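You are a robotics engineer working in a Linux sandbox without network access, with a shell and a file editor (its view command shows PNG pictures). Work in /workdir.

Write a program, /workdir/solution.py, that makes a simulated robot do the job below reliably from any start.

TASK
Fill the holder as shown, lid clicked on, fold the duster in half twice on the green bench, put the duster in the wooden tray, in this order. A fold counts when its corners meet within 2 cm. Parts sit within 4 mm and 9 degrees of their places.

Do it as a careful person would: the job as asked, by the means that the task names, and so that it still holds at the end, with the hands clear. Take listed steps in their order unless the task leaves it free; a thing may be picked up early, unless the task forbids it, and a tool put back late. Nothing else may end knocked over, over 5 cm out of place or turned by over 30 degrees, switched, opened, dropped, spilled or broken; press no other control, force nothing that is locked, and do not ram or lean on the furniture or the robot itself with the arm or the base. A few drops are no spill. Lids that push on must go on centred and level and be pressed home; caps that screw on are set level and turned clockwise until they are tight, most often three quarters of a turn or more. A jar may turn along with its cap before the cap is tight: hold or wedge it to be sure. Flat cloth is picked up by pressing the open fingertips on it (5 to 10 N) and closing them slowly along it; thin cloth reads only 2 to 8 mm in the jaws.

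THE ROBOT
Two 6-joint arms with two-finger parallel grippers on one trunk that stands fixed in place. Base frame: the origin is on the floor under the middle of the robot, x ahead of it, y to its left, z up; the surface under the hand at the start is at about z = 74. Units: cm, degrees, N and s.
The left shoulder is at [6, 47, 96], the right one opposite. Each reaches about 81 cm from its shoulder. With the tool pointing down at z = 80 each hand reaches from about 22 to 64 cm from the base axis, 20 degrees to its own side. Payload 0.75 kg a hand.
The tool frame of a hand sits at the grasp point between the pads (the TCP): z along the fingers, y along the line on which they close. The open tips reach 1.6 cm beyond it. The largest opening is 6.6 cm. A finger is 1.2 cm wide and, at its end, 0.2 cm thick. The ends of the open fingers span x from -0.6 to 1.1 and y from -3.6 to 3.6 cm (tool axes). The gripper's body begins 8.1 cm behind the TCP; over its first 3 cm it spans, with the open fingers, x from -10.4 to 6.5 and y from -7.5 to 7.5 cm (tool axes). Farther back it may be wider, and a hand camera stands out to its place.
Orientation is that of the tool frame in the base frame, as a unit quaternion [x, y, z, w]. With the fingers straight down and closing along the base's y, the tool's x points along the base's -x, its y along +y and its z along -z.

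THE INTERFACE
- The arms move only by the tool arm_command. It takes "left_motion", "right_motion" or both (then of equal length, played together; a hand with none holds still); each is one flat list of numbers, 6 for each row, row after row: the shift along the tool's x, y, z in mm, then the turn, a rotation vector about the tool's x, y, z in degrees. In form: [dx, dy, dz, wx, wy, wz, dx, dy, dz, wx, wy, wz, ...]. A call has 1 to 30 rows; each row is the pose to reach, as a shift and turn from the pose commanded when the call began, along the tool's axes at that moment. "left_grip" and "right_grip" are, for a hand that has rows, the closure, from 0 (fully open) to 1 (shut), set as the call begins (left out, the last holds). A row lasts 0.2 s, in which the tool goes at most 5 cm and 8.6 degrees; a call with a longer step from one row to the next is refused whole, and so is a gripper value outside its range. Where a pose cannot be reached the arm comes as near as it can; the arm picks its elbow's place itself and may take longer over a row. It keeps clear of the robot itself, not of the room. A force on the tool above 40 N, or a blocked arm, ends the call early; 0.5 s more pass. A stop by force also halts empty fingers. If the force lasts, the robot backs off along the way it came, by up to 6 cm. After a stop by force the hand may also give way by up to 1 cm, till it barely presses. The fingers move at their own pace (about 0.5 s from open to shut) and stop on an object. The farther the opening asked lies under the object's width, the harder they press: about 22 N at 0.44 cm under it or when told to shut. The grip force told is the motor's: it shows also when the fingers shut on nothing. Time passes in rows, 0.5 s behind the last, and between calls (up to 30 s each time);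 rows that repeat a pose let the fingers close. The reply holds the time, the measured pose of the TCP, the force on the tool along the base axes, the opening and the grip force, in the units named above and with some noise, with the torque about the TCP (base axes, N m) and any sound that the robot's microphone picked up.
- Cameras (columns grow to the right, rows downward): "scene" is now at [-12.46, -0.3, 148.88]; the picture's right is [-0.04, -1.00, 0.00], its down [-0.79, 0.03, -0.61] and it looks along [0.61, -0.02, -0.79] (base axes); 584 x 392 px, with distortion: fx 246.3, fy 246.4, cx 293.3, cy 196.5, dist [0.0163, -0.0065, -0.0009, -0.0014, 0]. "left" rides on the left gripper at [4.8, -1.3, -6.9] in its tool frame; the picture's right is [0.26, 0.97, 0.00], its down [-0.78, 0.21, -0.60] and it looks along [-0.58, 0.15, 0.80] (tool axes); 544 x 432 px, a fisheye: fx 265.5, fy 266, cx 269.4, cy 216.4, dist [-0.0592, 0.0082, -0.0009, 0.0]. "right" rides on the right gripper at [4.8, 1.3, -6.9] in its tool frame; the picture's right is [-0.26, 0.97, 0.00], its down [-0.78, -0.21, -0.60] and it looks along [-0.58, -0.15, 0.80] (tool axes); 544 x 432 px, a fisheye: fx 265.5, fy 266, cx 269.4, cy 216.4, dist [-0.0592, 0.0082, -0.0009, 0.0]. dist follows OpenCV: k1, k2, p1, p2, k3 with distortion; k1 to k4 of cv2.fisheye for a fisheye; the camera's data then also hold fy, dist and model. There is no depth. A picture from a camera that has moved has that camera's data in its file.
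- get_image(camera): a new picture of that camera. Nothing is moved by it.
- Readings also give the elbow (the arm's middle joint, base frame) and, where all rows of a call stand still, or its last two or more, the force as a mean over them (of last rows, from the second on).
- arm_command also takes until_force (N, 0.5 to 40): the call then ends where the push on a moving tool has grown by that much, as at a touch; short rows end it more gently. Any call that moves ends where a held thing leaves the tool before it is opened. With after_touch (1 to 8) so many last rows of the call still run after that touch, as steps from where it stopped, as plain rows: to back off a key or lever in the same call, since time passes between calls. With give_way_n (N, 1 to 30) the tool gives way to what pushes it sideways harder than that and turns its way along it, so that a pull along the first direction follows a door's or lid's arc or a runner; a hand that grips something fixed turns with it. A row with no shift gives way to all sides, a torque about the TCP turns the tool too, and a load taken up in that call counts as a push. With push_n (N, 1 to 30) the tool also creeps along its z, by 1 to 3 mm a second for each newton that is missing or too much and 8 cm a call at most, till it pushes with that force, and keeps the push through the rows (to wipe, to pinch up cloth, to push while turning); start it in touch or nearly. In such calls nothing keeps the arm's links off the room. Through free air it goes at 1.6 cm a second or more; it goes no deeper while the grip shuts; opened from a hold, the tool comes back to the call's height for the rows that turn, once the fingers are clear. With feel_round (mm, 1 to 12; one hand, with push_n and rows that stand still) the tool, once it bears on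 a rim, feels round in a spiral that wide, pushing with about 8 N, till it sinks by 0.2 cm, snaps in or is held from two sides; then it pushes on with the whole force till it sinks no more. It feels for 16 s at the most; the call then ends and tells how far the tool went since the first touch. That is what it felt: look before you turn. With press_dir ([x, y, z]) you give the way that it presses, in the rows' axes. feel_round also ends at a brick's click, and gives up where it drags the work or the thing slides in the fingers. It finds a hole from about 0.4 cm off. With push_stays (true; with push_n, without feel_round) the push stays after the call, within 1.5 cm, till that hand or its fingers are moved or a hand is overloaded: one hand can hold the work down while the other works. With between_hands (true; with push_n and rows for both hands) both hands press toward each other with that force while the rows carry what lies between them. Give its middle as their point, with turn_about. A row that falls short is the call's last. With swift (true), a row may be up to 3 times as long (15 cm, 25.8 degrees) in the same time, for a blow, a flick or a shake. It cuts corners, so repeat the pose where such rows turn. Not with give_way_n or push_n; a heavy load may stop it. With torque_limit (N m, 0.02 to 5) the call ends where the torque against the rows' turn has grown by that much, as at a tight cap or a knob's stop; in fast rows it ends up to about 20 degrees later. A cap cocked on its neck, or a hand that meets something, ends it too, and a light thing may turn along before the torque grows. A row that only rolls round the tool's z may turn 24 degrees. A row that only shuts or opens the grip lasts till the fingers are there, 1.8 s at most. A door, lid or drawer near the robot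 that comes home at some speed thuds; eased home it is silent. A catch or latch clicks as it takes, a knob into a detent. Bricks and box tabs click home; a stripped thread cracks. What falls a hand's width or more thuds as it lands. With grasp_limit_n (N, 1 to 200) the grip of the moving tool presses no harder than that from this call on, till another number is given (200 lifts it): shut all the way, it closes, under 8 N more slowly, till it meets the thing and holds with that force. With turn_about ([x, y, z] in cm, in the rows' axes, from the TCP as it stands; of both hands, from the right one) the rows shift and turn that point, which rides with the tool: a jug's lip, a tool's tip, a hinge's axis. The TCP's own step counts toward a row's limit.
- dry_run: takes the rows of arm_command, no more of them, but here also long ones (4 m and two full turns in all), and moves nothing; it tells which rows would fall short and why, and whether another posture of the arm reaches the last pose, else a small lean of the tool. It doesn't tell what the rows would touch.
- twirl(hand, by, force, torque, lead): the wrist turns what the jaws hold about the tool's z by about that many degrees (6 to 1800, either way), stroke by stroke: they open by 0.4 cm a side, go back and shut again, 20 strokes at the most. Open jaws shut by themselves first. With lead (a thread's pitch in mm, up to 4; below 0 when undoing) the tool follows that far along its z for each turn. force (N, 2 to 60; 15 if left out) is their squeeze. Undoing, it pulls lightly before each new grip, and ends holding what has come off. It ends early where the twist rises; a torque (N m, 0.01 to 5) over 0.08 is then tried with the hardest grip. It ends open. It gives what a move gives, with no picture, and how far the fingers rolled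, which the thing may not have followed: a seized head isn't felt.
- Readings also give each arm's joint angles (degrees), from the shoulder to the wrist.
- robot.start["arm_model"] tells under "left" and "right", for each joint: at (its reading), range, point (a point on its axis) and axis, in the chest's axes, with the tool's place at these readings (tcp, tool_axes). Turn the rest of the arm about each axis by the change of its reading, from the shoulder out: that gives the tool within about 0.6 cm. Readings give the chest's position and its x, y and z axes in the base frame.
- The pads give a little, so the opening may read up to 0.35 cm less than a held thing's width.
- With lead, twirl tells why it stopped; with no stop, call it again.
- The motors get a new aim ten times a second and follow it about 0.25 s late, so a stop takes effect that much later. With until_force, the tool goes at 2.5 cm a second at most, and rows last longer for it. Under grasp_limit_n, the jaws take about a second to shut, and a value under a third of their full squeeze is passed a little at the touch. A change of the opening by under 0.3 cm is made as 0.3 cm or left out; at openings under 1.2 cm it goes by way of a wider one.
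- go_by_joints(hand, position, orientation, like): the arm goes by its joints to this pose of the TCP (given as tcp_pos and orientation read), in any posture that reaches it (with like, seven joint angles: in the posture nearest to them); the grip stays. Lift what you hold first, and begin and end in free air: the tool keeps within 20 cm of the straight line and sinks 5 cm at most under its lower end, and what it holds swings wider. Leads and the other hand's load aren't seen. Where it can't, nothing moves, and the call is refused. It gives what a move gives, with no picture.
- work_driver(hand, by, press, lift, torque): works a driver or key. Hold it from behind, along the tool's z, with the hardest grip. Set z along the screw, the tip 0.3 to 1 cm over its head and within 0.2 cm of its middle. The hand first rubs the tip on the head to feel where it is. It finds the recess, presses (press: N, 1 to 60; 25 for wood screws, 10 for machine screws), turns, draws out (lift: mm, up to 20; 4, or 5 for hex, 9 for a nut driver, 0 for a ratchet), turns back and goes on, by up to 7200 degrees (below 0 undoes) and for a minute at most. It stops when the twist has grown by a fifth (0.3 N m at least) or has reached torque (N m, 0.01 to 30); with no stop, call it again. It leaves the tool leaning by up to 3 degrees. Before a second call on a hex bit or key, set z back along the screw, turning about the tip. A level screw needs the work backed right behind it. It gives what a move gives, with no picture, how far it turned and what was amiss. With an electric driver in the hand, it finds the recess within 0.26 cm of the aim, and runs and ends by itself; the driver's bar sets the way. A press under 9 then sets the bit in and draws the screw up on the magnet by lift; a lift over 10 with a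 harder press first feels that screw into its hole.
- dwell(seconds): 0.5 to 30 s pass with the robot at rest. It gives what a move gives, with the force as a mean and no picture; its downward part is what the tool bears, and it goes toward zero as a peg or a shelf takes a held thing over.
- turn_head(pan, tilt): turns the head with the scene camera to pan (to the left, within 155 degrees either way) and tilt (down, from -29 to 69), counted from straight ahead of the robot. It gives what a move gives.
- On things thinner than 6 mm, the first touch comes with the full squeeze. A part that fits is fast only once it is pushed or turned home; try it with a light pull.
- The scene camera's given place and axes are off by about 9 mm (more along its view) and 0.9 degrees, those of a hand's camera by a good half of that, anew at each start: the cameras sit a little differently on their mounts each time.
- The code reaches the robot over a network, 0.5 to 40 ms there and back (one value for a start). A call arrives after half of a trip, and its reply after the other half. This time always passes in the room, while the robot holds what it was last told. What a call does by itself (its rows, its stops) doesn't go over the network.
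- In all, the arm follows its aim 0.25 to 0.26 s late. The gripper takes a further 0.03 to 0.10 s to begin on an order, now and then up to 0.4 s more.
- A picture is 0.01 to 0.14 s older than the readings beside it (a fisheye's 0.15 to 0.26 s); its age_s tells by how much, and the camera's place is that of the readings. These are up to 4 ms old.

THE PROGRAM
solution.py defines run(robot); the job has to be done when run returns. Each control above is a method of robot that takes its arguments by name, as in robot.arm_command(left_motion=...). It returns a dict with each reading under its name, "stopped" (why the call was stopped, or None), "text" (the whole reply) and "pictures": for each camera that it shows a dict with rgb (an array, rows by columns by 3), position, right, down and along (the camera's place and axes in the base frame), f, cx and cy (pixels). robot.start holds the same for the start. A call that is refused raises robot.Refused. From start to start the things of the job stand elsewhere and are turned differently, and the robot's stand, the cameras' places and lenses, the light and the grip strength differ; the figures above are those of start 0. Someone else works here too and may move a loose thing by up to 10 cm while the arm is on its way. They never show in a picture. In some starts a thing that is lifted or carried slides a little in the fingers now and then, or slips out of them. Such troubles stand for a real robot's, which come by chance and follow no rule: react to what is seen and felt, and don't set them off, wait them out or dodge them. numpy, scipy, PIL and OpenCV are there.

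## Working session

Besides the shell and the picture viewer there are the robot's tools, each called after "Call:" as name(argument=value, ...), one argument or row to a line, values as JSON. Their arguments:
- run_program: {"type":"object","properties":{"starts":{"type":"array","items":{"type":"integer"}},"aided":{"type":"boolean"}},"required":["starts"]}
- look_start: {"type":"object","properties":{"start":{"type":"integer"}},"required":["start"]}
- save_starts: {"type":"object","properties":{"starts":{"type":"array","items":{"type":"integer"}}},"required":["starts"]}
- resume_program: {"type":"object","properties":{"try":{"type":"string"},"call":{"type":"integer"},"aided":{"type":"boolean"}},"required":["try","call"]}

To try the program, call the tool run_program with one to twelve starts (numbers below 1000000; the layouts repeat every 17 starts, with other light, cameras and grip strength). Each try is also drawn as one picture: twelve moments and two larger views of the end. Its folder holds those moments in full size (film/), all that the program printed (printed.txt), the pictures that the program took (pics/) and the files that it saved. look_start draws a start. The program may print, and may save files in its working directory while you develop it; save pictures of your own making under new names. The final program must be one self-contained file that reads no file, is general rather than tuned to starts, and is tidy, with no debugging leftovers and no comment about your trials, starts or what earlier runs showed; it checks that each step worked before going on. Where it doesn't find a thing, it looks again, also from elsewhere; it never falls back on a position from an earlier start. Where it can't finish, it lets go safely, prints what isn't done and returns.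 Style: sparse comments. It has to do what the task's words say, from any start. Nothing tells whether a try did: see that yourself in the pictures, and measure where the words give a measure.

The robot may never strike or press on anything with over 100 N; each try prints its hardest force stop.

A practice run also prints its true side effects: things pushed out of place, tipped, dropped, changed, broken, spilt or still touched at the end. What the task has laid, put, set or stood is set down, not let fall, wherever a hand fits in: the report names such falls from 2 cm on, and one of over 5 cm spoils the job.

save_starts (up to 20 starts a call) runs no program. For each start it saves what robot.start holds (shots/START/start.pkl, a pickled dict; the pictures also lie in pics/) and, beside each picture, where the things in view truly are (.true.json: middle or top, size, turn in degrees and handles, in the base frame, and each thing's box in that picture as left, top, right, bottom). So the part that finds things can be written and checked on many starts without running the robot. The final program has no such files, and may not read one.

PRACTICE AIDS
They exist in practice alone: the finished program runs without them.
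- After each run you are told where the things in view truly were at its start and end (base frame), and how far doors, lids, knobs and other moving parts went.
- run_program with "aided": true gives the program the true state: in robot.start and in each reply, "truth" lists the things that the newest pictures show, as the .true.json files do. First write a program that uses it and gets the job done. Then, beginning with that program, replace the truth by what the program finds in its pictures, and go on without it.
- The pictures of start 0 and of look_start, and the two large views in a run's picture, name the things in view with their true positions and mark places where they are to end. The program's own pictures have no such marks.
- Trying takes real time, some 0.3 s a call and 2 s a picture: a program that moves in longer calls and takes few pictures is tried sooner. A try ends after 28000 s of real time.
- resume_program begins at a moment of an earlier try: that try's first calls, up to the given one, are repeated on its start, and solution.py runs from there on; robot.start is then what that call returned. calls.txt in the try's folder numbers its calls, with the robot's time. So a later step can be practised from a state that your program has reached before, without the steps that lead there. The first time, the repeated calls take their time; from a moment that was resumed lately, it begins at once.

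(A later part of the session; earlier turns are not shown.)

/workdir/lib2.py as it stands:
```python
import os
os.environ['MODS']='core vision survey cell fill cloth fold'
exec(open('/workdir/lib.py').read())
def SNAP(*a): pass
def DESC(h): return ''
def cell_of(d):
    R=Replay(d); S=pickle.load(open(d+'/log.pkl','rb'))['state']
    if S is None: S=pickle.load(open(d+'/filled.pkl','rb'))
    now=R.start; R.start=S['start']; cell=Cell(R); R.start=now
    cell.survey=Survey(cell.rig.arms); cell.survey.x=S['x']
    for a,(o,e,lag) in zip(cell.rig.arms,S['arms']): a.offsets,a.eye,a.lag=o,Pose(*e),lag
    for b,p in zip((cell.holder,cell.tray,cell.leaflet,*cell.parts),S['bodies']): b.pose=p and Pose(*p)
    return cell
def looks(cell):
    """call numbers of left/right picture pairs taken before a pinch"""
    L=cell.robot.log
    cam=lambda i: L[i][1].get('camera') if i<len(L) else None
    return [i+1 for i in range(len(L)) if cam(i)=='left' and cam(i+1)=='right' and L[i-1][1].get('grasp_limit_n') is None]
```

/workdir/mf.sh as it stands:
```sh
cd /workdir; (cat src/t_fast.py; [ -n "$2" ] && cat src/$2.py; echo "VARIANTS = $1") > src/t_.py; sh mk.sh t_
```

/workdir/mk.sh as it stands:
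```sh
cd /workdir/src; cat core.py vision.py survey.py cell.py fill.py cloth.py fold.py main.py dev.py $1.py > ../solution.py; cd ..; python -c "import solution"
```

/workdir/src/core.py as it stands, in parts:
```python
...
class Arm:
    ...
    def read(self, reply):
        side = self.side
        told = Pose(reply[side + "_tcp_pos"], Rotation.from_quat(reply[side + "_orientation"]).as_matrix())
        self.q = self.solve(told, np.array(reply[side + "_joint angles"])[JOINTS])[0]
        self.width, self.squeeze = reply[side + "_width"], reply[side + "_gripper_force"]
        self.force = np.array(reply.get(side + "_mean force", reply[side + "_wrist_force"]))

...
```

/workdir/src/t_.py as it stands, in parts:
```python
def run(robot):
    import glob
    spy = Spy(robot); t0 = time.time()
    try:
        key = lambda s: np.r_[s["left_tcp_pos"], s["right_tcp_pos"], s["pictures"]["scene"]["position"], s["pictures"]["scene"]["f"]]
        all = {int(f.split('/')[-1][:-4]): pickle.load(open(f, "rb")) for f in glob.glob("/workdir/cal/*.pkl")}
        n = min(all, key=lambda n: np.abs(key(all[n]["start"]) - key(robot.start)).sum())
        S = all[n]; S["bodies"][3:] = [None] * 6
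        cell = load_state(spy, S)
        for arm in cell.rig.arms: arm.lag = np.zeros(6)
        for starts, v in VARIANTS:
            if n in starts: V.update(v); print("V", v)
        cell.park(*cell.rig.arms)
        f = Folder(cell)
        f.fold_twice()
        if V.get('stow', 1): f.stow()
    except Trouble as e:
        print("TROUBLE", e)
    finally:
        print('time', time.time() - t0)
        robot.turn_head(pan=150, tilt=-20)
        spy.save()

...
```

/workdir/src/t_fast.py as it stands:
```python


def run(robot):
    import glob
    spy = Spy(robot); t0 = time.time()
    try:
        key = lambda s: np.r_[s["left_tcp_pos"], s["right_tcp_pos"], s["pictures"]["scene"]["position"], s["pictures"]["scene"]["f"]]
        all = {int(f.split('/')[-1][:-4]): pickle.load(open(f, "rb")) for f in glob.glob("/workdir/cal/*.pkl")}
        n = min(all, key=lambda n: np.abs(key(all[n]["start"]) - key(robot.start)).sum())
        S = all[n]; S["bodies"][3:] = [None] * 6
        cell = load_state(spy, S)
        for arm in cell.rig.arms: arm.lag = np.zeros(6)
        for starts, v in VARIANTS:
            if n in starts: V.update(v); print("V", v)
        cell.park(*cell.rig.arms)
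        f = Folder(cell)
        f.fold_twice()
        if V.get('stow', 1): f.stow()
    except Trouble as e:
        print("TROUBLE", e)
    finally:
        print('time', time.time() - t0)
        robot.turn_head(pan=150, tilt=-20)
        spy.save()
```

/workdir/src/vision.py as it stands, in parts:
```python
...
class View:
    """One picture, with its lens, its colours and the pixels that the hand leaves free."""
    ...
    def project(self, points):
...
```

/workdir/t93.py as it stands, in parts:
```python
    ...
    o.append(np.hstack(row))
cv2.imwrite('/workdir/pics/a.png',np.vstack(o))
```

```bash
cd /workdir; for i in 7 2 3 4 8 9; do echo "--- x$i"; cat src/x$i.py; done; ls -la --time-style=full-iso src/x*.py | cut -c30-; python t90.py 118 119 120 121 122 123 | cut -c1-200
```

```text
--- x7

def truth(f):
    d = f.cell.robot.truth['duster']; return np.array(d['own_corners']), np.array(d['centre'])

def tug(f, at=(3.3, -3.3), yaw=-45, wide=4.0, force=7.0, lift=0.8, move=None, arm='left', lean=0):
    cell, rig = f.cell, f.rig; arm = getattr(f, arm)
    C, mid = truth(f)
    miss = (C[[0, 2, 3]].max(0) / 2 + C[[0, 2, 3]].min(0) / 2 - C[1]) * (1, 1, 0) if move is None else np.r_[move, 0]
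    spot = C[1] * (1, 1, 0) + np.r_[at, BENCH + 0.3]
    tool = fingertips(spot, downward(yaw, lean))
    rig.grip(arm, wide)
    cell.travel(arm, tool @ LOOKOUT, floor=82); SNAP(f, 'look %s' % miss, (arm.side,))
    f.bear(arm, tool, force)
    rig.grip(arm, 0, grasp_limit_n=30); SNAP(f, 'pinched %s' % arm.width, (arm.side,))
    rig.go(arm, tool.shifted(lift * UP), step=0.5)
    rig.go(arm, tool.shifted(lift * UP + miss), tool.shifted(miss - 0.2 * UP), step=0.5, pressing=True); SNAP(f, 'moved', (arm.side,))
    rig.grip(arm, wide + 0.5)
    rig.go(arm, arm.pose.shifted(3 * UP), tool @ LOOKOUT); SNAP(f, 'off', (arm.side,))

def exp(f):
    f.survey()
    for a in ARGS: tug(f, **a)
--- x2

def truth(f):
    d = f.cell.robot.truth['duster']; return np.array(d['own_corners']), np.array(d['centre'])

def stroke(f, floor, high, first, last, bend=0, wide=2.0):
    cell, rig, arm = f.cell, f.rig, f.right
    C, mid = truth(f); way = unit((C.mean(0) - mid) * (1, 1, 0)); corner = C[1] * (1, 1, 0) + floor * UP
    start = corner - first * way; way = turn([0, 0, bend]) @ way
    R = downward(wrap(heading(way), 180), 0)
    at = lambda s, z: fingertips(start + s * way + z * UP, R)
    rig.grip(arm, wide)
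    cell.travel(arm, at(0, 4), floor=82)
    rig.go(arm, at(0, 1.0), step=1.0, within=0.12); rig.go(arm, at(0, high), step=0.3, pressing=True)
    SNAP(f, 'down %s %s' % (arm.force, arm.pose.p - at(0, high).p), ('right',))
    for s in np.arange(1.5, first - last + 0.1, 1.5):
        rig.go(arm, at(s, high), step=0.5, pressing=True)
        SNAP(f, 's %s %s' % (arm.force[2].round(1), (arm.pose.p - at(s, high).p).round(2)), ())
    rig.go(arm, arm.pose.shifted(9 * UP))
    SNAP(f, 'up', ('right',))

def exp(f):
    f.survey(-25)
    for h in (0.1, -0.15, -0.4): stroke(f, BENCH + Tray.floor, h, 8, 5)
--- x3

HIGHT, RELEASE = 7, True

def exp(f):
    cell, rig, L, R = f.cell, f.rig, f.left, f.right
    cell.look(); SNAP(f, 'laid', ())
    cr = crease_between(L.pose(FINGERTIP), R.pose(FINGERTIP)).at_height(BENCH)
    tip = R.pose(FINGERTIP)
    rig.grip(L, 3.3); rig.go(L, L.pose.shifted(4 * UP), L.pose.shifted(10 * UP + 7 * LEFT)); cell.park(L)
    SNAP(f, 'left off', ('right',))
    low = R.pose.shifted(1.2 * cr.R[:, 0] + (BENCH + 1.0 - tip[2]) * UP)
    rig.go(R, low, step=1.0, within=0.2)
    SNAP(f, 'low', ('right',))
    if RELEASE:
        rig.grip(R, 5.0); rig.go(R, low.shifted(5 * UP)); rig.call('dwell', seconds=1)
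        SNAP(f, 'open', ('right',))
        rig.go(R, low.shifted(-0.4 * UP), step=1.0, within=0.2)
        SNAP(f, 'down', ('right',))
        rig.grip(R, 0, grasp_limit_n=30)
        SNAP(f, 'gripped', ('right',))
    spot = np.array([7.8, -6.2, 0])
    packet = standing(*(R.pose(FINGERTIP) - cr.R @ spot)[:2], heading(cr.R[:, 0]))
    frames, tool = f.plan_tow(packet, spot, (-90,), HIGHT)
    for a, b in ((1, 10), (10, 18), (18, 26)):
        rig.go(R, *[frame @ tool for frame in frames[a:b]], step=2.0)
        SNAP(f, 'tow %s' % (R.pose(FINGERTIP) - BENCH * UP).round(0), ('right',))
    rig.grip(R, 2.4); f.withdraw(); f.survey(-25)
    print('inside', np.abs(cell.tray.pose.inverse()(f.outline.corners)[:, :2]).max(), heading(frames[-1].R[:, 0]))
--- x4

def corner_grip(f, out, tilt, depth, wide, along=2.4, high=7, low=0.1):
    cell, rig, R = f.cell, f.rig, f.right
    c = f.survey().corners
    packet = standing(*c.mean(0)[:2], 0)
    way = turn([0, 0, out]) @ AHEAD
    axes = turn([0, 0, out]) @ turn([0, tilt, 0]) @ downward(90)
    rig.grip(R, wide)
    cell.travel(R, fingertips(c[2] + ((-0.5, 1, 0) if out > -60 else (-along, 0, 0)), turn([0, 0, out]) @ downward(90)) @ LOOKOUT, floor=82)
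    o = Outline(cell.look(R), cell.clutter(), BENCH + 1.1)
    y = o.crossing(c[2] + (-max(along, 3), 4, 0), -LEFT)[1]; x = o.crossing(np.array([c[2][0] - 4, y + 3, BENCH]), AHEAD)
    x = c[2][0] if x is None else x[0]
    P = np.array([x, y, BENCH]) + {0: (0, along, 0), -90: (-along, 0, 0), -45: (-0.5, 0.5, 0)}[out]
    print('corner', c[2], x, y)
    t = np.radians(tilt)
    at = lambda w: fingertips(P - depth * way + low * UP + w / 2 * (np.cos(t) * way + np.sin(t) * UP), axes)
    rig.go(R, at(wide).shifted(3 * UP)); rig.go(R, at(wide), step=1.0, within=0.15)
    SNAP(f, 'down %s' % R.force, ('right',))
    for w in np.linspace(wide, 1.4, 5)[1:]:
        rig.go(R, at(w), right_grip=1 - w / OPEN)
    rig.grip(R, 0, grasp_limit_n=30)
    SNAP(f, 'gripped', ('right',))
    spot = packet.inverse()(P - depth * way)
    frames, _ = f.plan_tow(packet, spot, (out + 90,), high)
    tool = fingertips(0 * UP, downward(90))
    for a, b in ((1, 10), (10, 18), (18, 26)):
        rig.go(R, *[f.trailing(R, frame @ Pose(spot, turn([0, 0, out])), tool, tilt * min(1, (25.5 - i) / 5), cell.tray) for i, frame in list(enumerate(frames))[a:b]], step=2.0)
        SNAP(f, 'tow w %.2f' % R.width, ('right',))
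    rig.grip(R, 2.4); f.withdraw(); f.survey(-25)
    print('inside', np.abs(cell.tray.pose.inverse()(f.outline.corners)[:, :2]).max(), heading(frames[-1].R[:, 0]))

def exp(f):
    corner_grip(f, *ARGS)
--- x8

def truth(f):
    d = f.cell.robot.truth['duster']; return np.array(d['own_corners'])

def trial(f, at=(4.0, 0), yaw=0, wide=4.5, force=15.0, mode='plain', lean=0, limit=30):
    cell, rig = f.cell, f.rig; arm = f.right
    cell.look(); C = truth(f)
    spot = (C[2] + C[3]) / 2 * (1, 1, 0) + np.r_[at, BENCH + 0.2]
    tool = fingertips(spot, downward(yaw, lean))
    rig.grip(arm, wide)
    cell.travel(arm, tool @ Pose(-4 * UP), floor=80)
    f.bear(arm, tool, force)
    F = arm.force[2]
    if mode == 'plain': rig.grip(arm, 0, grasp_limit_n=limit)
    elif mode == 'push': rig.push(arm, force, 12, right_grip=1.0, grasp_limit_n=limit)
    elif mode == 'steps':
        for w in np.arange(wide - 0.35, 1.0, -0.35): rig.grip(arm, w)
        rig.grip(arm, 0, grasp_limit_n=limit)
    cell.look(arm); cell.look(); D = truth(f) - C
    print(cell.robot.n, (at, wide, force, mode, lean, limit), 'F %.1f %.1f' % (F, arm.force[2]), 'W', arm.width, 'c3 %.1f c2 %.1f c0 %.1f c1 %.1f' % tuple(D[[3, 2, 0, 1], 1]))
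    rig.grip(arm, wide + 0.4, grasp_limit_n=30)
    rig.aim(arm, [arm.q + arm.lag * s for s in (0.8, 0.6, 0.4, 0.2, 0)])
    rig.go(arm, arm.pose.shifted(3 * UP))

def exp(f):
    f.survey()
    for a in ARGS: trial(f, **a)
--- x9

def push(f, at=(5, 1.8), move=(-1, 0), force=4.0, wide=3.0, yaw=90, lean=0):
    cell, rig = f.cell, f.rig; arm = f.right
    c = f.outline.corners[1]
    tool = fingertips(c + np.r_[at, 0.4], downward(yaw, lean))
    rig.grip(arm, wide)
    cell.travel(arm, tool @ Pose(-4 * UP), floor=80)
    f.bear(arm, tool, force); SNAP(f, 'borne', ('right',))
    p = arm.pose.p
    rig.together({arm: [arm.pose.shifted(np.r_[move, 0] * s - 0.3 * UP) for s in (0.1, 1)]}, step=0.4, pressing=True)
    SNAP(f, 'moved %s F %.1f' % ((arm.pose.p - p).round(2), arm.force[2]), ('right',))
    rig.go(arm, arm.pose.shifted(3 * UP), tool @ LOOKOUT); SNAP(f, 'off', ('right',))

def exp(f):
    f.survey()
    for a in ARGS: push(f, **a)
 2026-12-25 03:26:10.720114288 +0000 src/x.py
 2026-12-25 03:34:17.931448280 +0000 src/x1.py
 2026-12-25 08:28:07.202656569 +0000 src/x10.py
 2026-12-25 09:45:28.851846547 +0000 src/x11.py
 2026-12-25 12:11:58.188287420 +0000 src/x12.py
 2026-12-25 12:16:53.438040139 +0000 src/x13.py
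 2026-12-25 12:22:43.834024403 +0000 src/x14.py
 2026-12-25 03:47:22.697542267 +0000 src/x2.py
 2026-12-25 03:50:05.347405732 +0000 src/x3.py
 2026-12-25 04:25:49.815309427 +0000 src/x4.py
 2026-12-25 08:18:59.806104127 +0000 src/x5.py
 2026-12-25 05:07:58.124887834 +0000 src/x6.py
 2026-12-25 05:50:44.464787949 +0000 src/x7.py
 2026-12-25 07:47:12.512860563 +0000 src/x8.py
 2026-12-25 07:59:29.914733690 +0000 src/x9.py
 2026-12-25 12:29:54.242072061 +0000 src/x_.py
118_3   f1 -0.3 -0.2 |  0.7  0.7 band 1.6 heel 0.05/1 pin -0.2  0.0  0.6  0.5 L 29.9 w 0.22 0.18 | H 2.0 -3.5 -1.8 y 0.5 -0.7 -1.2 z 0.7 2.1 0.2  | 1.3 1.4 -0.2 y 1.0 0.4 0 ALL 1.8
118_4   f1 -0.4 -0.3 |  0.8  0.7 band 1.5 heel 0.35/1 pin -0.1 -0.2  0.8  0.6 L 30.1 w 0.35 0.30 | H 0.8 -2.2 -1.4 y 0.6 -0.9 -0.5 z 0.2 0.5 0  | 0.2 0.1 -0.2 y 0.8 1.0 1.3 ALL 1.3
118_8   f1 -0.3 -0.1 |  0.8  0.6 band 1.4 heel 0.75/1 pin -0.1  0.0  0.6  0.5 L 30.2 w 0.23 0.17 | H 0.5 -3.3 -3.0 y 0 -2.4 -0.9  | 0.2 -0.3 0 y 0.4 -1.1 0.1 ALL 1.6
118_9   f1 -0.2 -0.2 |  1.1  0.8 band 1.5 heel 0.95/1 pin  0.3 -0.1  1.2  1.0 L 30.1 w 0.22 0.18 | H 1.4 -3.1 -1.7 y -1.0 -1.1 -1.1 z -0.6 1.6 0.1  | -1.6 1.3 0 y -1.9 -0.9 -0.8 ALL 3.1
118_12  f1 -0.5 -0.3 |  0.9  0.7 band 1.4 heel 0.05/1 pin -0.4 -0.3  0.4  0.8 L 30.2 w 0.30 0.16 | H 0.4 -3.0 -2.1 y 0.5 -0.9 -0.6 z 0.1 1.2 0  | 0.6 -0.1 -0.9 y 1.0 0 0 ALL 1.8
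118_13  f1 -0.2 -0.1 |  0.8  0.8 band 1.7 heel 0.50/1 pin  0.5  0.2  1.0  0.7 L 30.4 w 0.53 0.59 | H 0.1 -1.3 -1.5 y 0.1 -2.2 -0.4  | -0.1 -0.9 -0.4 y -0.2 -1.1 0.7 ALL 1.9
118_34  f1 -0.4  0.0 |  0.8  0.7 band 1.6 heel 0.50/1 pin  0.1  0.3  0.4  0.5 L 30.3 w 0.76 0.18 | H 0.9 -3.2 -1.9 y 0.3 -2.2 -0.4  | 0.1 -1.0 -0.5 y 0.7 -0.5 0.9 ALL 1.7
118_36  f1 -0.3 -0.1 |  0.8  0.6 band 1.5 heel 0.35/1 pin  0.2  0.0  1.0  0.6 L 30.2 w 0.73 0.20 | H 1.0 -2.1 -1.7 y 0.4 2.8 2.2 z 0.5 4.6 3.5  | 0.5 4.6 3.5 y 1.1 3.6 2.7 ALL 5.8
118_38  f1 -0.3  0.1 |  0.6  0.5 band 1.6 heel 0.55/1 pin  0.0  0.8  0.8  0.1 L 30.0 w 0.26 0.18 | H 0.3 -1.8 -1.7 y 0.4 -1.5 -0.5 z 0.3 0.5 0  | 0.5 0.3 -0.1 y 1.1 -0.3 0.6 ALL 1.4
118_42  f1 -0.4 -0.2 |  0.7  0.6 band 1.5 heel 0.40/1 pin -0.4  0.2  0.7  0.3 L 30.0 w 0.30 0.21 | H -0.1 -2.0 -1.1 y 0.9 -0.5 -0.5 z 0.1 0.5 0  | 0.1 0.2 -0.2 y 1.2 -0.8 -0.7 ALL 2.0
120_0   f1  0.1  0.1 |  0.8  0.8 band 1.8 heel 0.10/1 pin  0.6  0.5  0.8  0.2 L 30.4 w 0.18 0.60 | H 0.9 -4.7 -4.1 y -1.2 -2.6 -0.3 z -0.7 0 0.3  | 3.4 -1.0 0 y -0.5 -0.4 2.0 ALL 4.4
120_2   f1 -0.1 -0.3 |  1.1  0.8 band 0.0 heel -0.60/4 pin -0.4  0.2  0.7 -0.8 L 26.7 w 0.15 0.71 | H 0 -3.2 -1.7 y 0.5 2.4 2.1  | 0 -0.7 -0.7 y 1.2 2.7 2.6 ALL 2.8
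120_3   f1 -0.3 -0.2 |  0.8  0.8 band 1.6 heel 0.10/1 pin  0.5  0.3  0.6  0.6 L 30.4 w 0.54 0.80 | H 1.2 -1.8 -2.1 y -1.1 -1.8 -0.7 z 0.9 0.7 0.2  | 1.5 -0.2 -0.3 y -0.6 -1.2 0.3 ALL 2.0
120_4   f1 -0.3  0.0 |  0.7  0.6 band 1.7 heel 0.30/3 pin  0.1  0.7  0.7  0.0 L 30.0 w 0.24 0.16 | H 0 -2.2 -0.9 y -2.3 -2.4 -0.3  | 0.1 -0.6 0 y -1.6 -0.4 1.7 ALL 3.3
120_8   f1  0.0 -0.3 |  0.9  0.5 band 1.5 heel 0.25/1 pin -0.1 -0.1  0.8  0.2 L 30.3 w 0.73 0.20 | H 0.2 -2.0 -1.9 y 0.5 -0.3 -0.6 z 0.2 0.6 -0.1  | 0.3 0.4 -0.3 y 1.1 0.6 0 ALL 1.3
120_9   f1 -0.4 -0.2 |  0.9  0.5 band 1.4 heel 0.15/2 pin -0.3 -0.1  0.6  0.4 L 30.2 w 0.31 0.40 | H 1.0 -1.0 -0.9 y -0.9 1.6 2.7 z 0.5 0.9 0.3  | 0.7 0.8 0.3 y 0.7 3.1 4.1 ALL 4.1
120_12  f1 -0.4 -0.4 |  0.8  0.7 band 1.5 heel 0.30/2 pin -0.3  0.3  0.6  0.6 L 30.3 w 0.84 0.27 | H -0.3 -1.7 -1.7 y 1.2 -0.3 -0.5 z 0.9 0.9 -0.1  | 1.3 0.4 -0.5 y 1.9 0.7 0.1 ALL 2.5
120_13  f1 -0.3 -0.1 |  0.7  0.6 band 1.5 heel 0.10/2 pin -0.1  0.1  0.8  0.5 L 30.2 w 0.26 0.17 | H 0.3 -2.0 -1.8 y 0.4 -1.6 -1.0  | 0.1 0.1 -0.1 y 0.8 -0.5 -0.1 ALL 1.3
120_34  f1 -0.3  0.1 |  0.7  0.7 band 1.7 heel 0.15/4 pin  0.2  0.6  0.5 -0.1 L 29.3 w 0.83 0.17 | H 2.7 -2.4 -0.7 y -1.5 1.5 3.8 z -0.8 2.9 3.9  | -0.6 2.4 3.9 y -1.8 1.9 3.9 ALL 7.3
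120_38  f1 -0.3  0.0 |  0.7  0.6 band 1.7 heel 0.30/2 pin  0.3  0.3  0.8  0.7 L 30.4 w 0.82 0.18 | H 0 -2.1 -1.4 y 0.3 -1.2 -0.3  | 0.3 -0.1 -0.1 y 1.2 0.7 1.4 ALL 1.4
120_42  f1 -0.3 -0.1 |  0.8  0.6 band 1.5 heel 0.20/1 pin  0.2  0.7  0.9  0.4 L 30.0 w 0.76 0.23 | H 0.6 -2.2 -2.3 y -1.6 -0.3 0.3  | 0.3 0.3 0 y -0.5 1.4 2.1 ALL 2.6
121_0   f1 -0.5 -0.1 |  0.9  0.8 band 1.5 heel 0.60/2 pin -0.6  0.0  0.6  0.4 L 30.2 w 0.34 0.47 | H 0.3 -1.3 -1.3 y 0.4 -0.1 -0.7 z 0.1 0.6 -0.1  | 0.2 0.4 -0.2 y 0.9 1.3 0.6 ALL 1.4
121_2   f1  0.0  0.0 |  1.1  0.8 band 1.6 heel 0.50/1 pin  0.3  0.6  1.1  0.3 L 29.9 w 0.24 0.17 | H 0.3 -1.3 -1.0 y 0.6 -0.7 -0.6 z 0.4 0.9 0  | 0.6 0.6 -0.1 y 1.4 0.1 0 ALL 1.6
121_4   f1 -0.4 -0.4 |  0.8  0.8 band 1.5 heel 0.40/1 pin  0.1 -0.1  0.9  0.5 L 29.9 w 0.35 0.22 | H 0 -2.3 -1.6 y 0.7 0.2 -0.5 z 0.2 0.9 -0.1  | 0.4 0.5 -0.2 y 1.1 0.1 -0.5 ALL 1.7
121_8   f1 -0.4  0.0 |  0.7  0.6 band 1.5 heel -0.91/4 pin -1.7  0.2 -1.0 -0.2 L 29.8 w 0.99 0.26 | H 1.6 1.9 -0.9 y 12.0 9.0 -1.5 z 5.1 3.2 0.4  | 11.1 7.3 -0.5 y 15.3 12.7 2.4 ALL 18.9
121_9   f1 -0.3 -0.5 |  1.0  0.9 band 1.4 heel 0.50/1 pin -0.3 -0.3  0.7  0.8 L 30.1 w 0.22 0.35 | H 0.1 -3.1 -3.0 y 0.1 -1.1 -1.1 z 0 0.6 0  | 0 0.2 -0.2 y 0.2 -0.4 -0.4 ALL 0.7
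121_12  f1 -0.4 -0.3 |  0.8  0.8 band 1.5 heel 0.60/1 pin -0.3  0.1  0.7  0.5 L 30.1 w 0.30 0.16 | H 0.2 -2.7 -2.3 y 0.6 -0.8 -0.8 z 0.5 0.6 0.3  | 0.9 0.2 0 y 1.2 0.4 -0.1 ALL 1.6
121_13  f1 -0.4 -0.2 |  0.8  0.8 band 1.6 heel 0.45/2 pin  0.1  0.0  0.9  0.7 L 30.1 w 0.59 0.17 | H 0.8 -2.6 -2.5 y 0.2 -0.7 -0.5 z 0.2 0.8 -0.2  | 0.1 0.4 -0.4 y 0.5 1.5 1.5 ALL 1.6
121_34  f1 -0.2  0.1 |  0.6  0.5 band 1.7 heel 0.35/2 pin -0.2  0.4  0.3  0.6 L 30.2 w 0.30 0.18 | H 0 -3.5 -2.5 y 0.6 -1.2 -0.8 z 0.5 1.2 0.1  | 0.7 0.9 0 y 1.2 1.0 1.4 ALL 1.4
121_36  f1  0.0  0.0 |  0.8  0.8 band 2.3 heel -1.54/3 pin  0.0  0.0  0.7  0.7 L 29.3 w 0.43 0.20 | H 0.2 -2.3 -2.1 y -0.5 -2.2 -3.8 z -0.7 -1.5 -3.4  | -0.4 -2.5 -4.4 y -0.2 -1.5 -2.9 ALL 5.3
121_38  f1 -0.3  0.0 |  0.7  0.6 band 1.7 heel 0.50/1 pin  0.3  0.5  0.9  0.2 L 30.1 w 0.19 0.18 | H 0.4 -1.9 -1.1 y -2.0 -1.5 0.2  | 0.2 -0.3 0.2 y -1.0 -0.1 1.4 ALL 2.4
121_42  f1 -0.3 -0.1 |  0.8  0.7 band 1.6 heel 0.50/1 pin  0.3 -0.1  0.9  0.7 L 30.3 w 0.76 0.28 | H 0.2 -1.7 -1.6 y 0.6 -0.8 -1.0 z 0.4 0.5 -0.1  | 0.5 0.1 -0.4 y 1.2 -0.3 -0.7 ALL 2.1
122_0   f1 -0.1  0.0 |  0.7  0.8 band 1.8 heel 0.55/2 pin -0.3  1.1  0.1  0.4 L 30.3 w 0.21 0.18 | H 0.7 -2.3 -2.3 y -0.1 -0.2 -0.6 z 0.1 3.1 0.1  | 0.2 2.3 0.1 y 0.1 0.4 0.6 ALL 2.4
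122_2   f1 -0.3 -0.2 |  1.0  0.5 band 1.3 heel 0.30/2 pin -0.4  0.4  0.7  0.6 L 30.1 w 0.63 0.17 | H -0.1 -0.8 -0.5 y 0.8 0.9 0.2 z 0.1 0.9 -0.1  | 0.3 0.8 0 y 1.4 1.3 0.2 ALL 1.5
122_3   f1 -0.3 -0.4 |  0.8  0.7 band 0.0 heel 0.40/2 pin -0.3 -0.1  0.5  1.0 L 30.1 w 0.20 0.16 | H 0.6 -3.9 -3.5 y -0.4 -2.7 -0.5  | 0.5 -1.6 -0.7 y 0.9 -1.1 0.4 ALL 2.9
122_4   f1 -0.5 -0.2 |  0.8  0.7 band 1.6 heel 0.30/1 pin  0.0 -0.1  0.9  0.7 L 30.2 w 0.84 0.24 | H 0.1 -1.4 -1.3 y 0.6 -0.4 -0.4 z 0.3 0.7 0  | 0.5 0.5 -0.1 y 1.1 0.6 0.5 ALL 1.2
122_8   f1 -0.2  0.0 |  0.9  0.8 band 1.7 heel 0.45/1 pin  0.2  0.0  1.0  0.7 L 30.2 w 0.79 0.30 | H 0.4 -3.7 -3.1 y 0.4 -1.4 -0.9 z 0.5 0.9 0.1  | 0.4 0.1 -0.4 y 0.8 1.2 1.8 ALL 1.8
122_9   f1  0.1 -0.1 |  0.9  0.9 band 1.7 heel 0.40/2 pin  0.2  0.2  0.9  1.0 L 30.0 w 0.31 0.35 | H 1.3 -3.5 -2.4 y 0.7 -1.8 -1.5 z -0.5 -1.5 -2.8  | 1.0 -2.2 -3.4 y 1.1 0.1 0.5 ALL 4.4
122_12  f1 -0.4 -0.4 |  0.8  0.7 band 0.0 heel 0.45/2 pin  0.5 -0.1  0.8  0.5 L 30.1 w 0.24 0.16 | H 1.2 -0.5 -0.4 y -1.6 1.0 1.6 z 0 0.8 0.1  | 1.0 1.1 0.3 y -0.3 2.0 2.2 ALL 2.6
122_13  f1 -0.3 -0.1 |  0.6  0.6 band 1.5 heel 0.50/1 pin  0.4  0.0  1.2  1.1 L 30.2 w 0.66 0.66 | H 0.6 -3.3 -2.3 y 0.2 -2.1 -0.7  | 0.2 -0.9 -0.5 y 0.6 -1.0 0.6 ALL 2.0
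122_34  f1 -0.2  0.0 |  0.7  0.7 band 1.8 heel 0.35/1 pin  0.4  0.2  0.8  0.9 L 30.2 w 0.83 0.17 | H 0.3 -1.8 -1.2 y -0.5 -2.6 -2.4 z 0.6 1.2 0  | 0.8 0.9 -0.1 y 0.1 -1.5 -1.4 ALL 1.8
122_36  f1 -0.3  0.0 |  0.7  0.6 band 1.5 heel 0.45/2 pin -0.5  0.0  0.6  0.1 L 30.3 w 0.29 0.85 | H 0.1 -1.7 -0.9 y 0 1.1 1.0  | 0.2 0.1 -0.2 y 0.3 2.7 2.7 ALL 2.7
122_38  f1 -0.4  0.1 |  0.7  0.7 band 1.7 heel 0.40/1 pin  0.1  0.1  0.8  0.4 L 30.0 w 0.26 0.19 | H 0.3 -1.6 -1.6 y 0.3 -0.7 -1.0 z 0.2 0.8 -0.2  | 0.3 0.3 -0.2 y 0.6 0 -0.2 ALL 1.0
122_42  f1 -0.3 -0.1 |  0.8  0.6 band 1.4 heel 0.40/1 pin  0.1  0.0  1.0  0.6 L 30.0 w 0.37 0.57 | H 0.5 -2.2 -2.2 y 0.2 -1.1 -0.3  | 0.2 -0.1 -0.2 y 0.7 0.8 1.3 ALL 1.3
123_0   f1 -0.2  0.0 |  0.6  0.7 band 1.7 heel 0.30/4 pin  0.1  0.1  0.4  0.8 L 30.3 w 0.57 0.21 | H 0.2 -2.9 -2.3 y 0 -1.5 -0.7 z 0.1 0.9 0.1  | 0.2 0.5 0 y 0.4 -0.2 0.5 ALL 0.9
123_3   f1 -0.3 -0.4 |  0.8  0.7 band 0.0 heel 0.40/2 pin -0.1 -0.8  1.4  1.7 L 27.7 w 0.22 0.20 | H 0.3 -3.4 -3.5 y -0.9 -2.3 -2.6 z -1.4 -0.3 -1.3  | -1.3 -1.2 -2.4 y -0.2 -0.5 -1.5 ALL 2.8
123_4   f1 -0.4  0.0 |  0.7  0.6 band 1.6 heel 0.40/2 pin  0.2  0.2  0.6  0.5 L 30.3 w 0.32 0.27 | H 0.5 -1.7 -1.3 y 0.1 -2.0 -1.3  | 0.5 0.2 -0.1 y 0.5 -0.1 0.4 ALL 0.7
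123_8   f1 -0.2 -0.1 |  0.7  0.6 band 1.6 heel 0.50/1 pin  0.2  0.1  0.8  0.5 L 30.0 w 0.26 0.17 | H 0.1 -2.8 -2.4 y -0.1 -2.2 -1.4  | 0 -0.1 -0.3 y 0.5 -1.5 -0.8 ALL 2.0
123_9   f1 -0.2 -0.4 |  1.1  1.0 band 1.5 heel 0.45/1 pin  0.1  0.0  0.7  1.1 L 30.1 w 0.64 0.22 | H 0 -3.0 -2.3 y 0.6 -2.3 -1.1  | 0.6 -0.3 -0.2 y 1.1 -0.7 0.3 ALL 2.0
123_12  f1 -0.5 -0.4 |  0.8  0.8 band 1.4 heel 0.35/1 pin -0.4 -0.3  0.8  0.6 L 30.1 w 0.43 0.16 | H 0.2 -2.0 -1.9 y 0.9 0.1 -0.1 z 0 0.6 -0.1  | 0.8 0.3 0.1 y 1.4 1.0 0.7 ALL 1.6
123_34  f1 -0.3  0.1 |  0.6  0.5 band 1.6 heel 0.30/1 pin  0.0  0.1  0.7  0.4 L 30.0 w 0.26 0.18 | H 0.8 -2.7 -2.1 y -0.1 -1.8 -0.8  | 0.3 -0.1 -0.2 y 0.1 0.1 0.6 ALL 0.7
123_38  f1 -0.1  0.0 |  0.8  0.6 band 1.7 heel 0.40/1 pin  0.3  0.1  0.9  0.5 L 29.9 w 0.28 0.19 | H 0.6 -2.2 -1.6 y 0.2 -1.5 -1.1  | 0.2 0 -0.2 y 0.8 0 0.3 ALL 0.9
123_42  f1 -0.3 -0.2 |  0.9  0.7 band 1.5 heel 0.50/1 pin -0.4 -0.2  0.8  0.5 L 30.2 w 0.30 0.18 | H 0.1 -1.5 -1.5 y 0.3 -0.5 -0.6 z 0 0.6 0  | 0.1 0.2 -0.2 y 0.8 0.4 0.1 ALL 0.8
```

```bash
cd /workdir; cat > t96.py <<'E'
from lib2 import *
out=[]
for d in sys.argv[1:]:
    d='runs/'+d.replace('_','_start'); cell=cell_of(d); n=looks(cell)[-1]; R=cell.robot
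    row=[]
    for k,arm in enumerate(cell.rig.arms):
        rep=R.log[n-1+k][2]; arm.read(rep); v=View(rep['pictures'][arm.side],arm)
        C=np.array([t for t in rep['truth'] if t['name']=='duster'][0]['own_corners']); m=C.mean(0)
        ys=m[1]+np.arange(20,-20,-0.06); xs=m[0]+np.arange(20,-4,-0.06)
        G=np.dstack([*np.meshgrid(ys,xs)[::-1],np.full((len(xs),len(ys)),74.15)])
        px=v.project(G).astype(np.float32); im=cv2.remap(v.lens['rgb'],px[...,0],px[...,1],cv2.INTER_CUBIC)[:,:,::-1].copy()
        for c in C: cv2.circle(im,(int((ys[0]-c[1])/.06),int((xs[0]-c[0])/.06)),2,(0,0,255),-1)
        row.append(im)
    out.append(np.hstack(row))
cv2.imwrite('pics/a.png',np.vstack(out))
E
python t96.py 138_4 138_8 138_34
```

```text
Traceback (most recent call last):
  File "/workdir/t96.py", line 7, in <module>
    rep=R.log[n-1+k][2]; arm.read(rep); v=View(rep['pictures'][arm.side],arm)
                         ~~~~~~~~^^^^^
  File "/workdir/src/core.py", line 130, in read
    told = Pose(reply[side + "_tcp_pos"], Rotation.from_quat(reply[side + "_orientation"]).as_matrix())
                ~~~~~^^^^^^^^^^^^^^^^^^^
KeyError: 'left_tcp_pos'
```

View /workdir/pics/a.png

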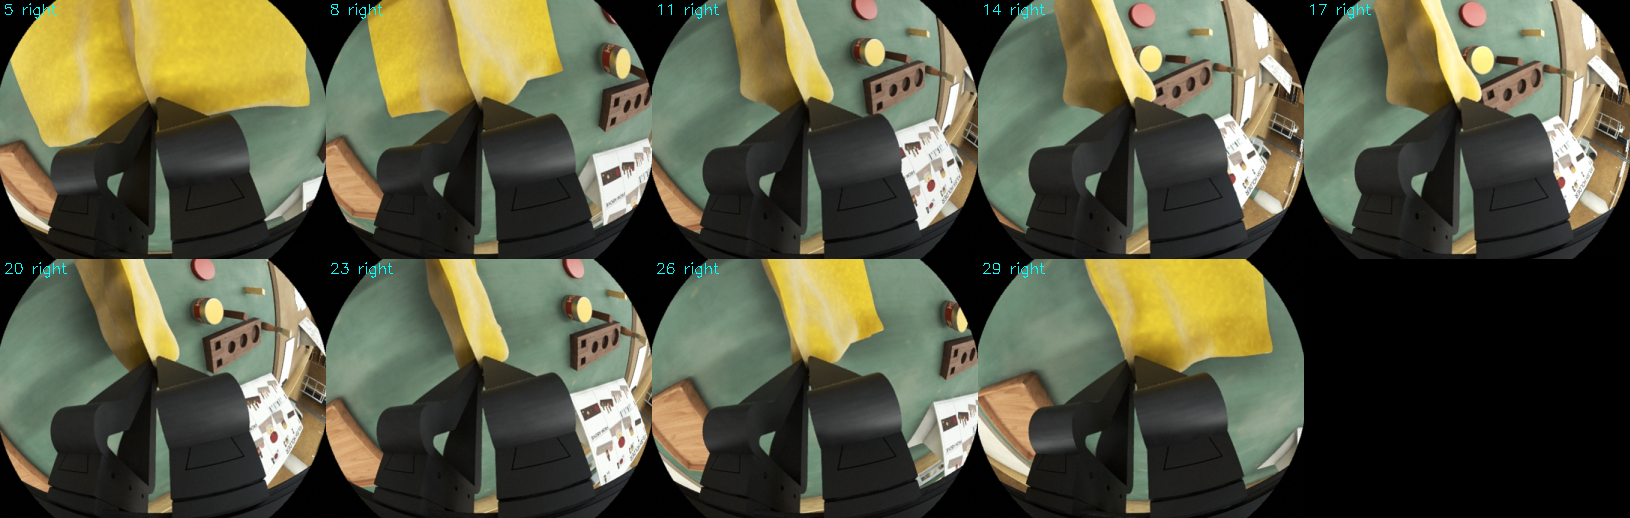

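```bash
cd /workdir; sed -i "s/rep=R.log\[n-1+k\]\[2\]; arm.read(rep);/rep=R.log[n-1+k][2]; arm.read(R.log[n-2][2]);/" t96.py; python t96.py 138_4 138_8 138_34
```

```text
(no output)
```

View /workdir/pics/a.png

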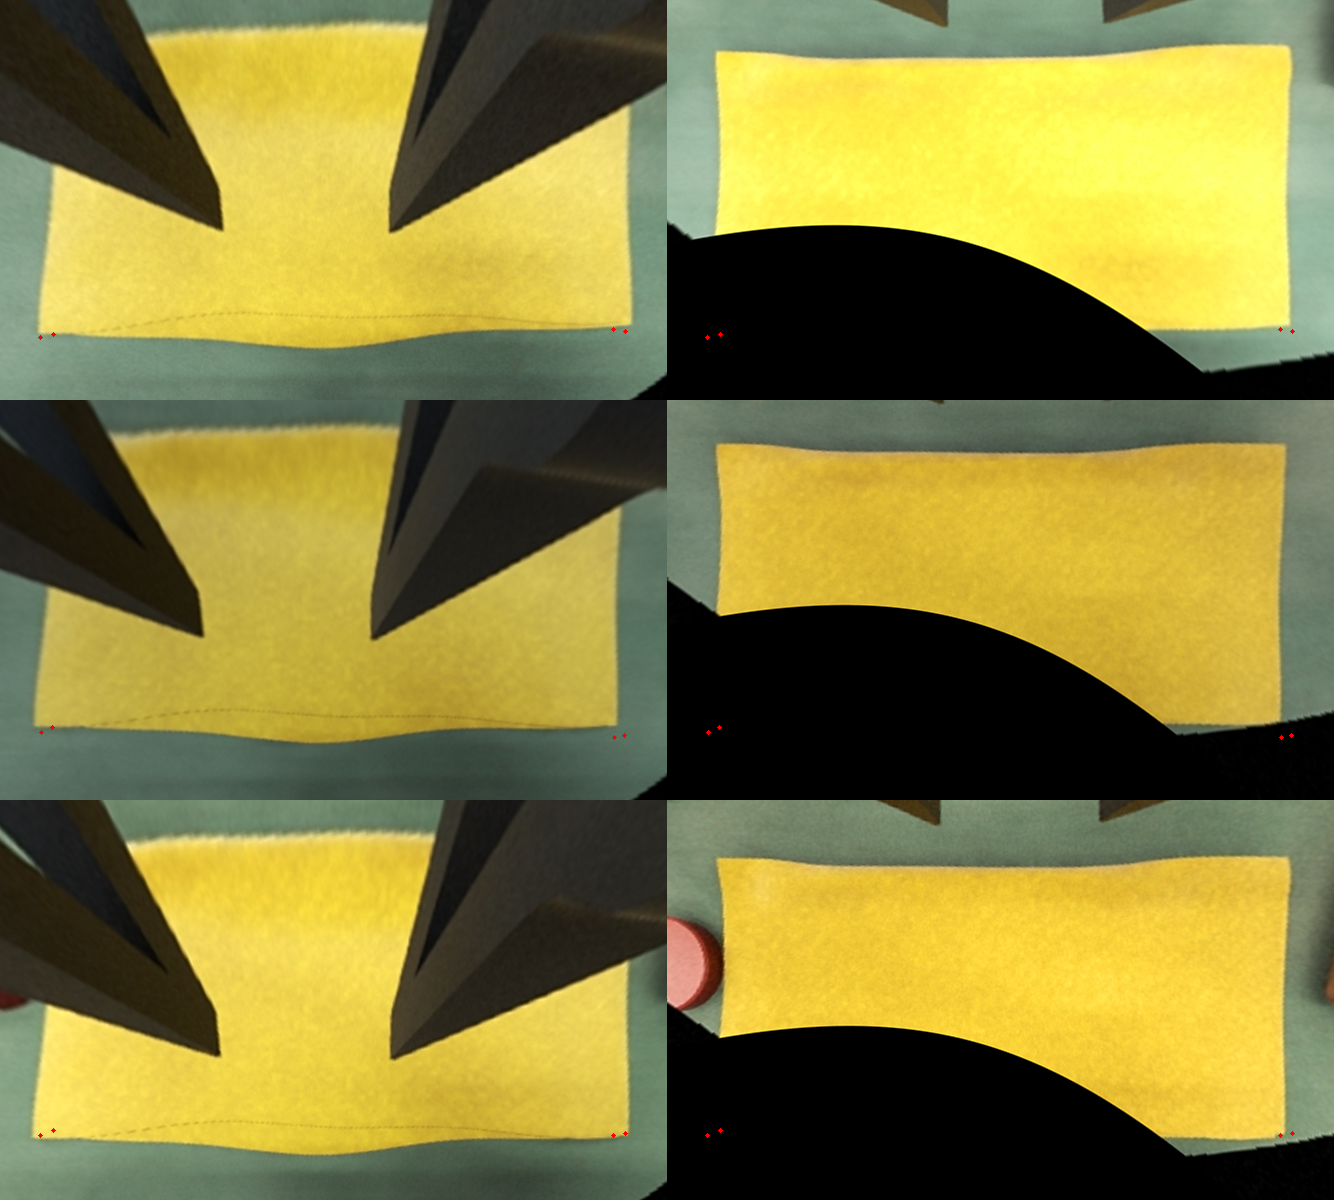

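```bash
cd /workdir; sh mf.sh "[]"
```

```text
(no output)
```

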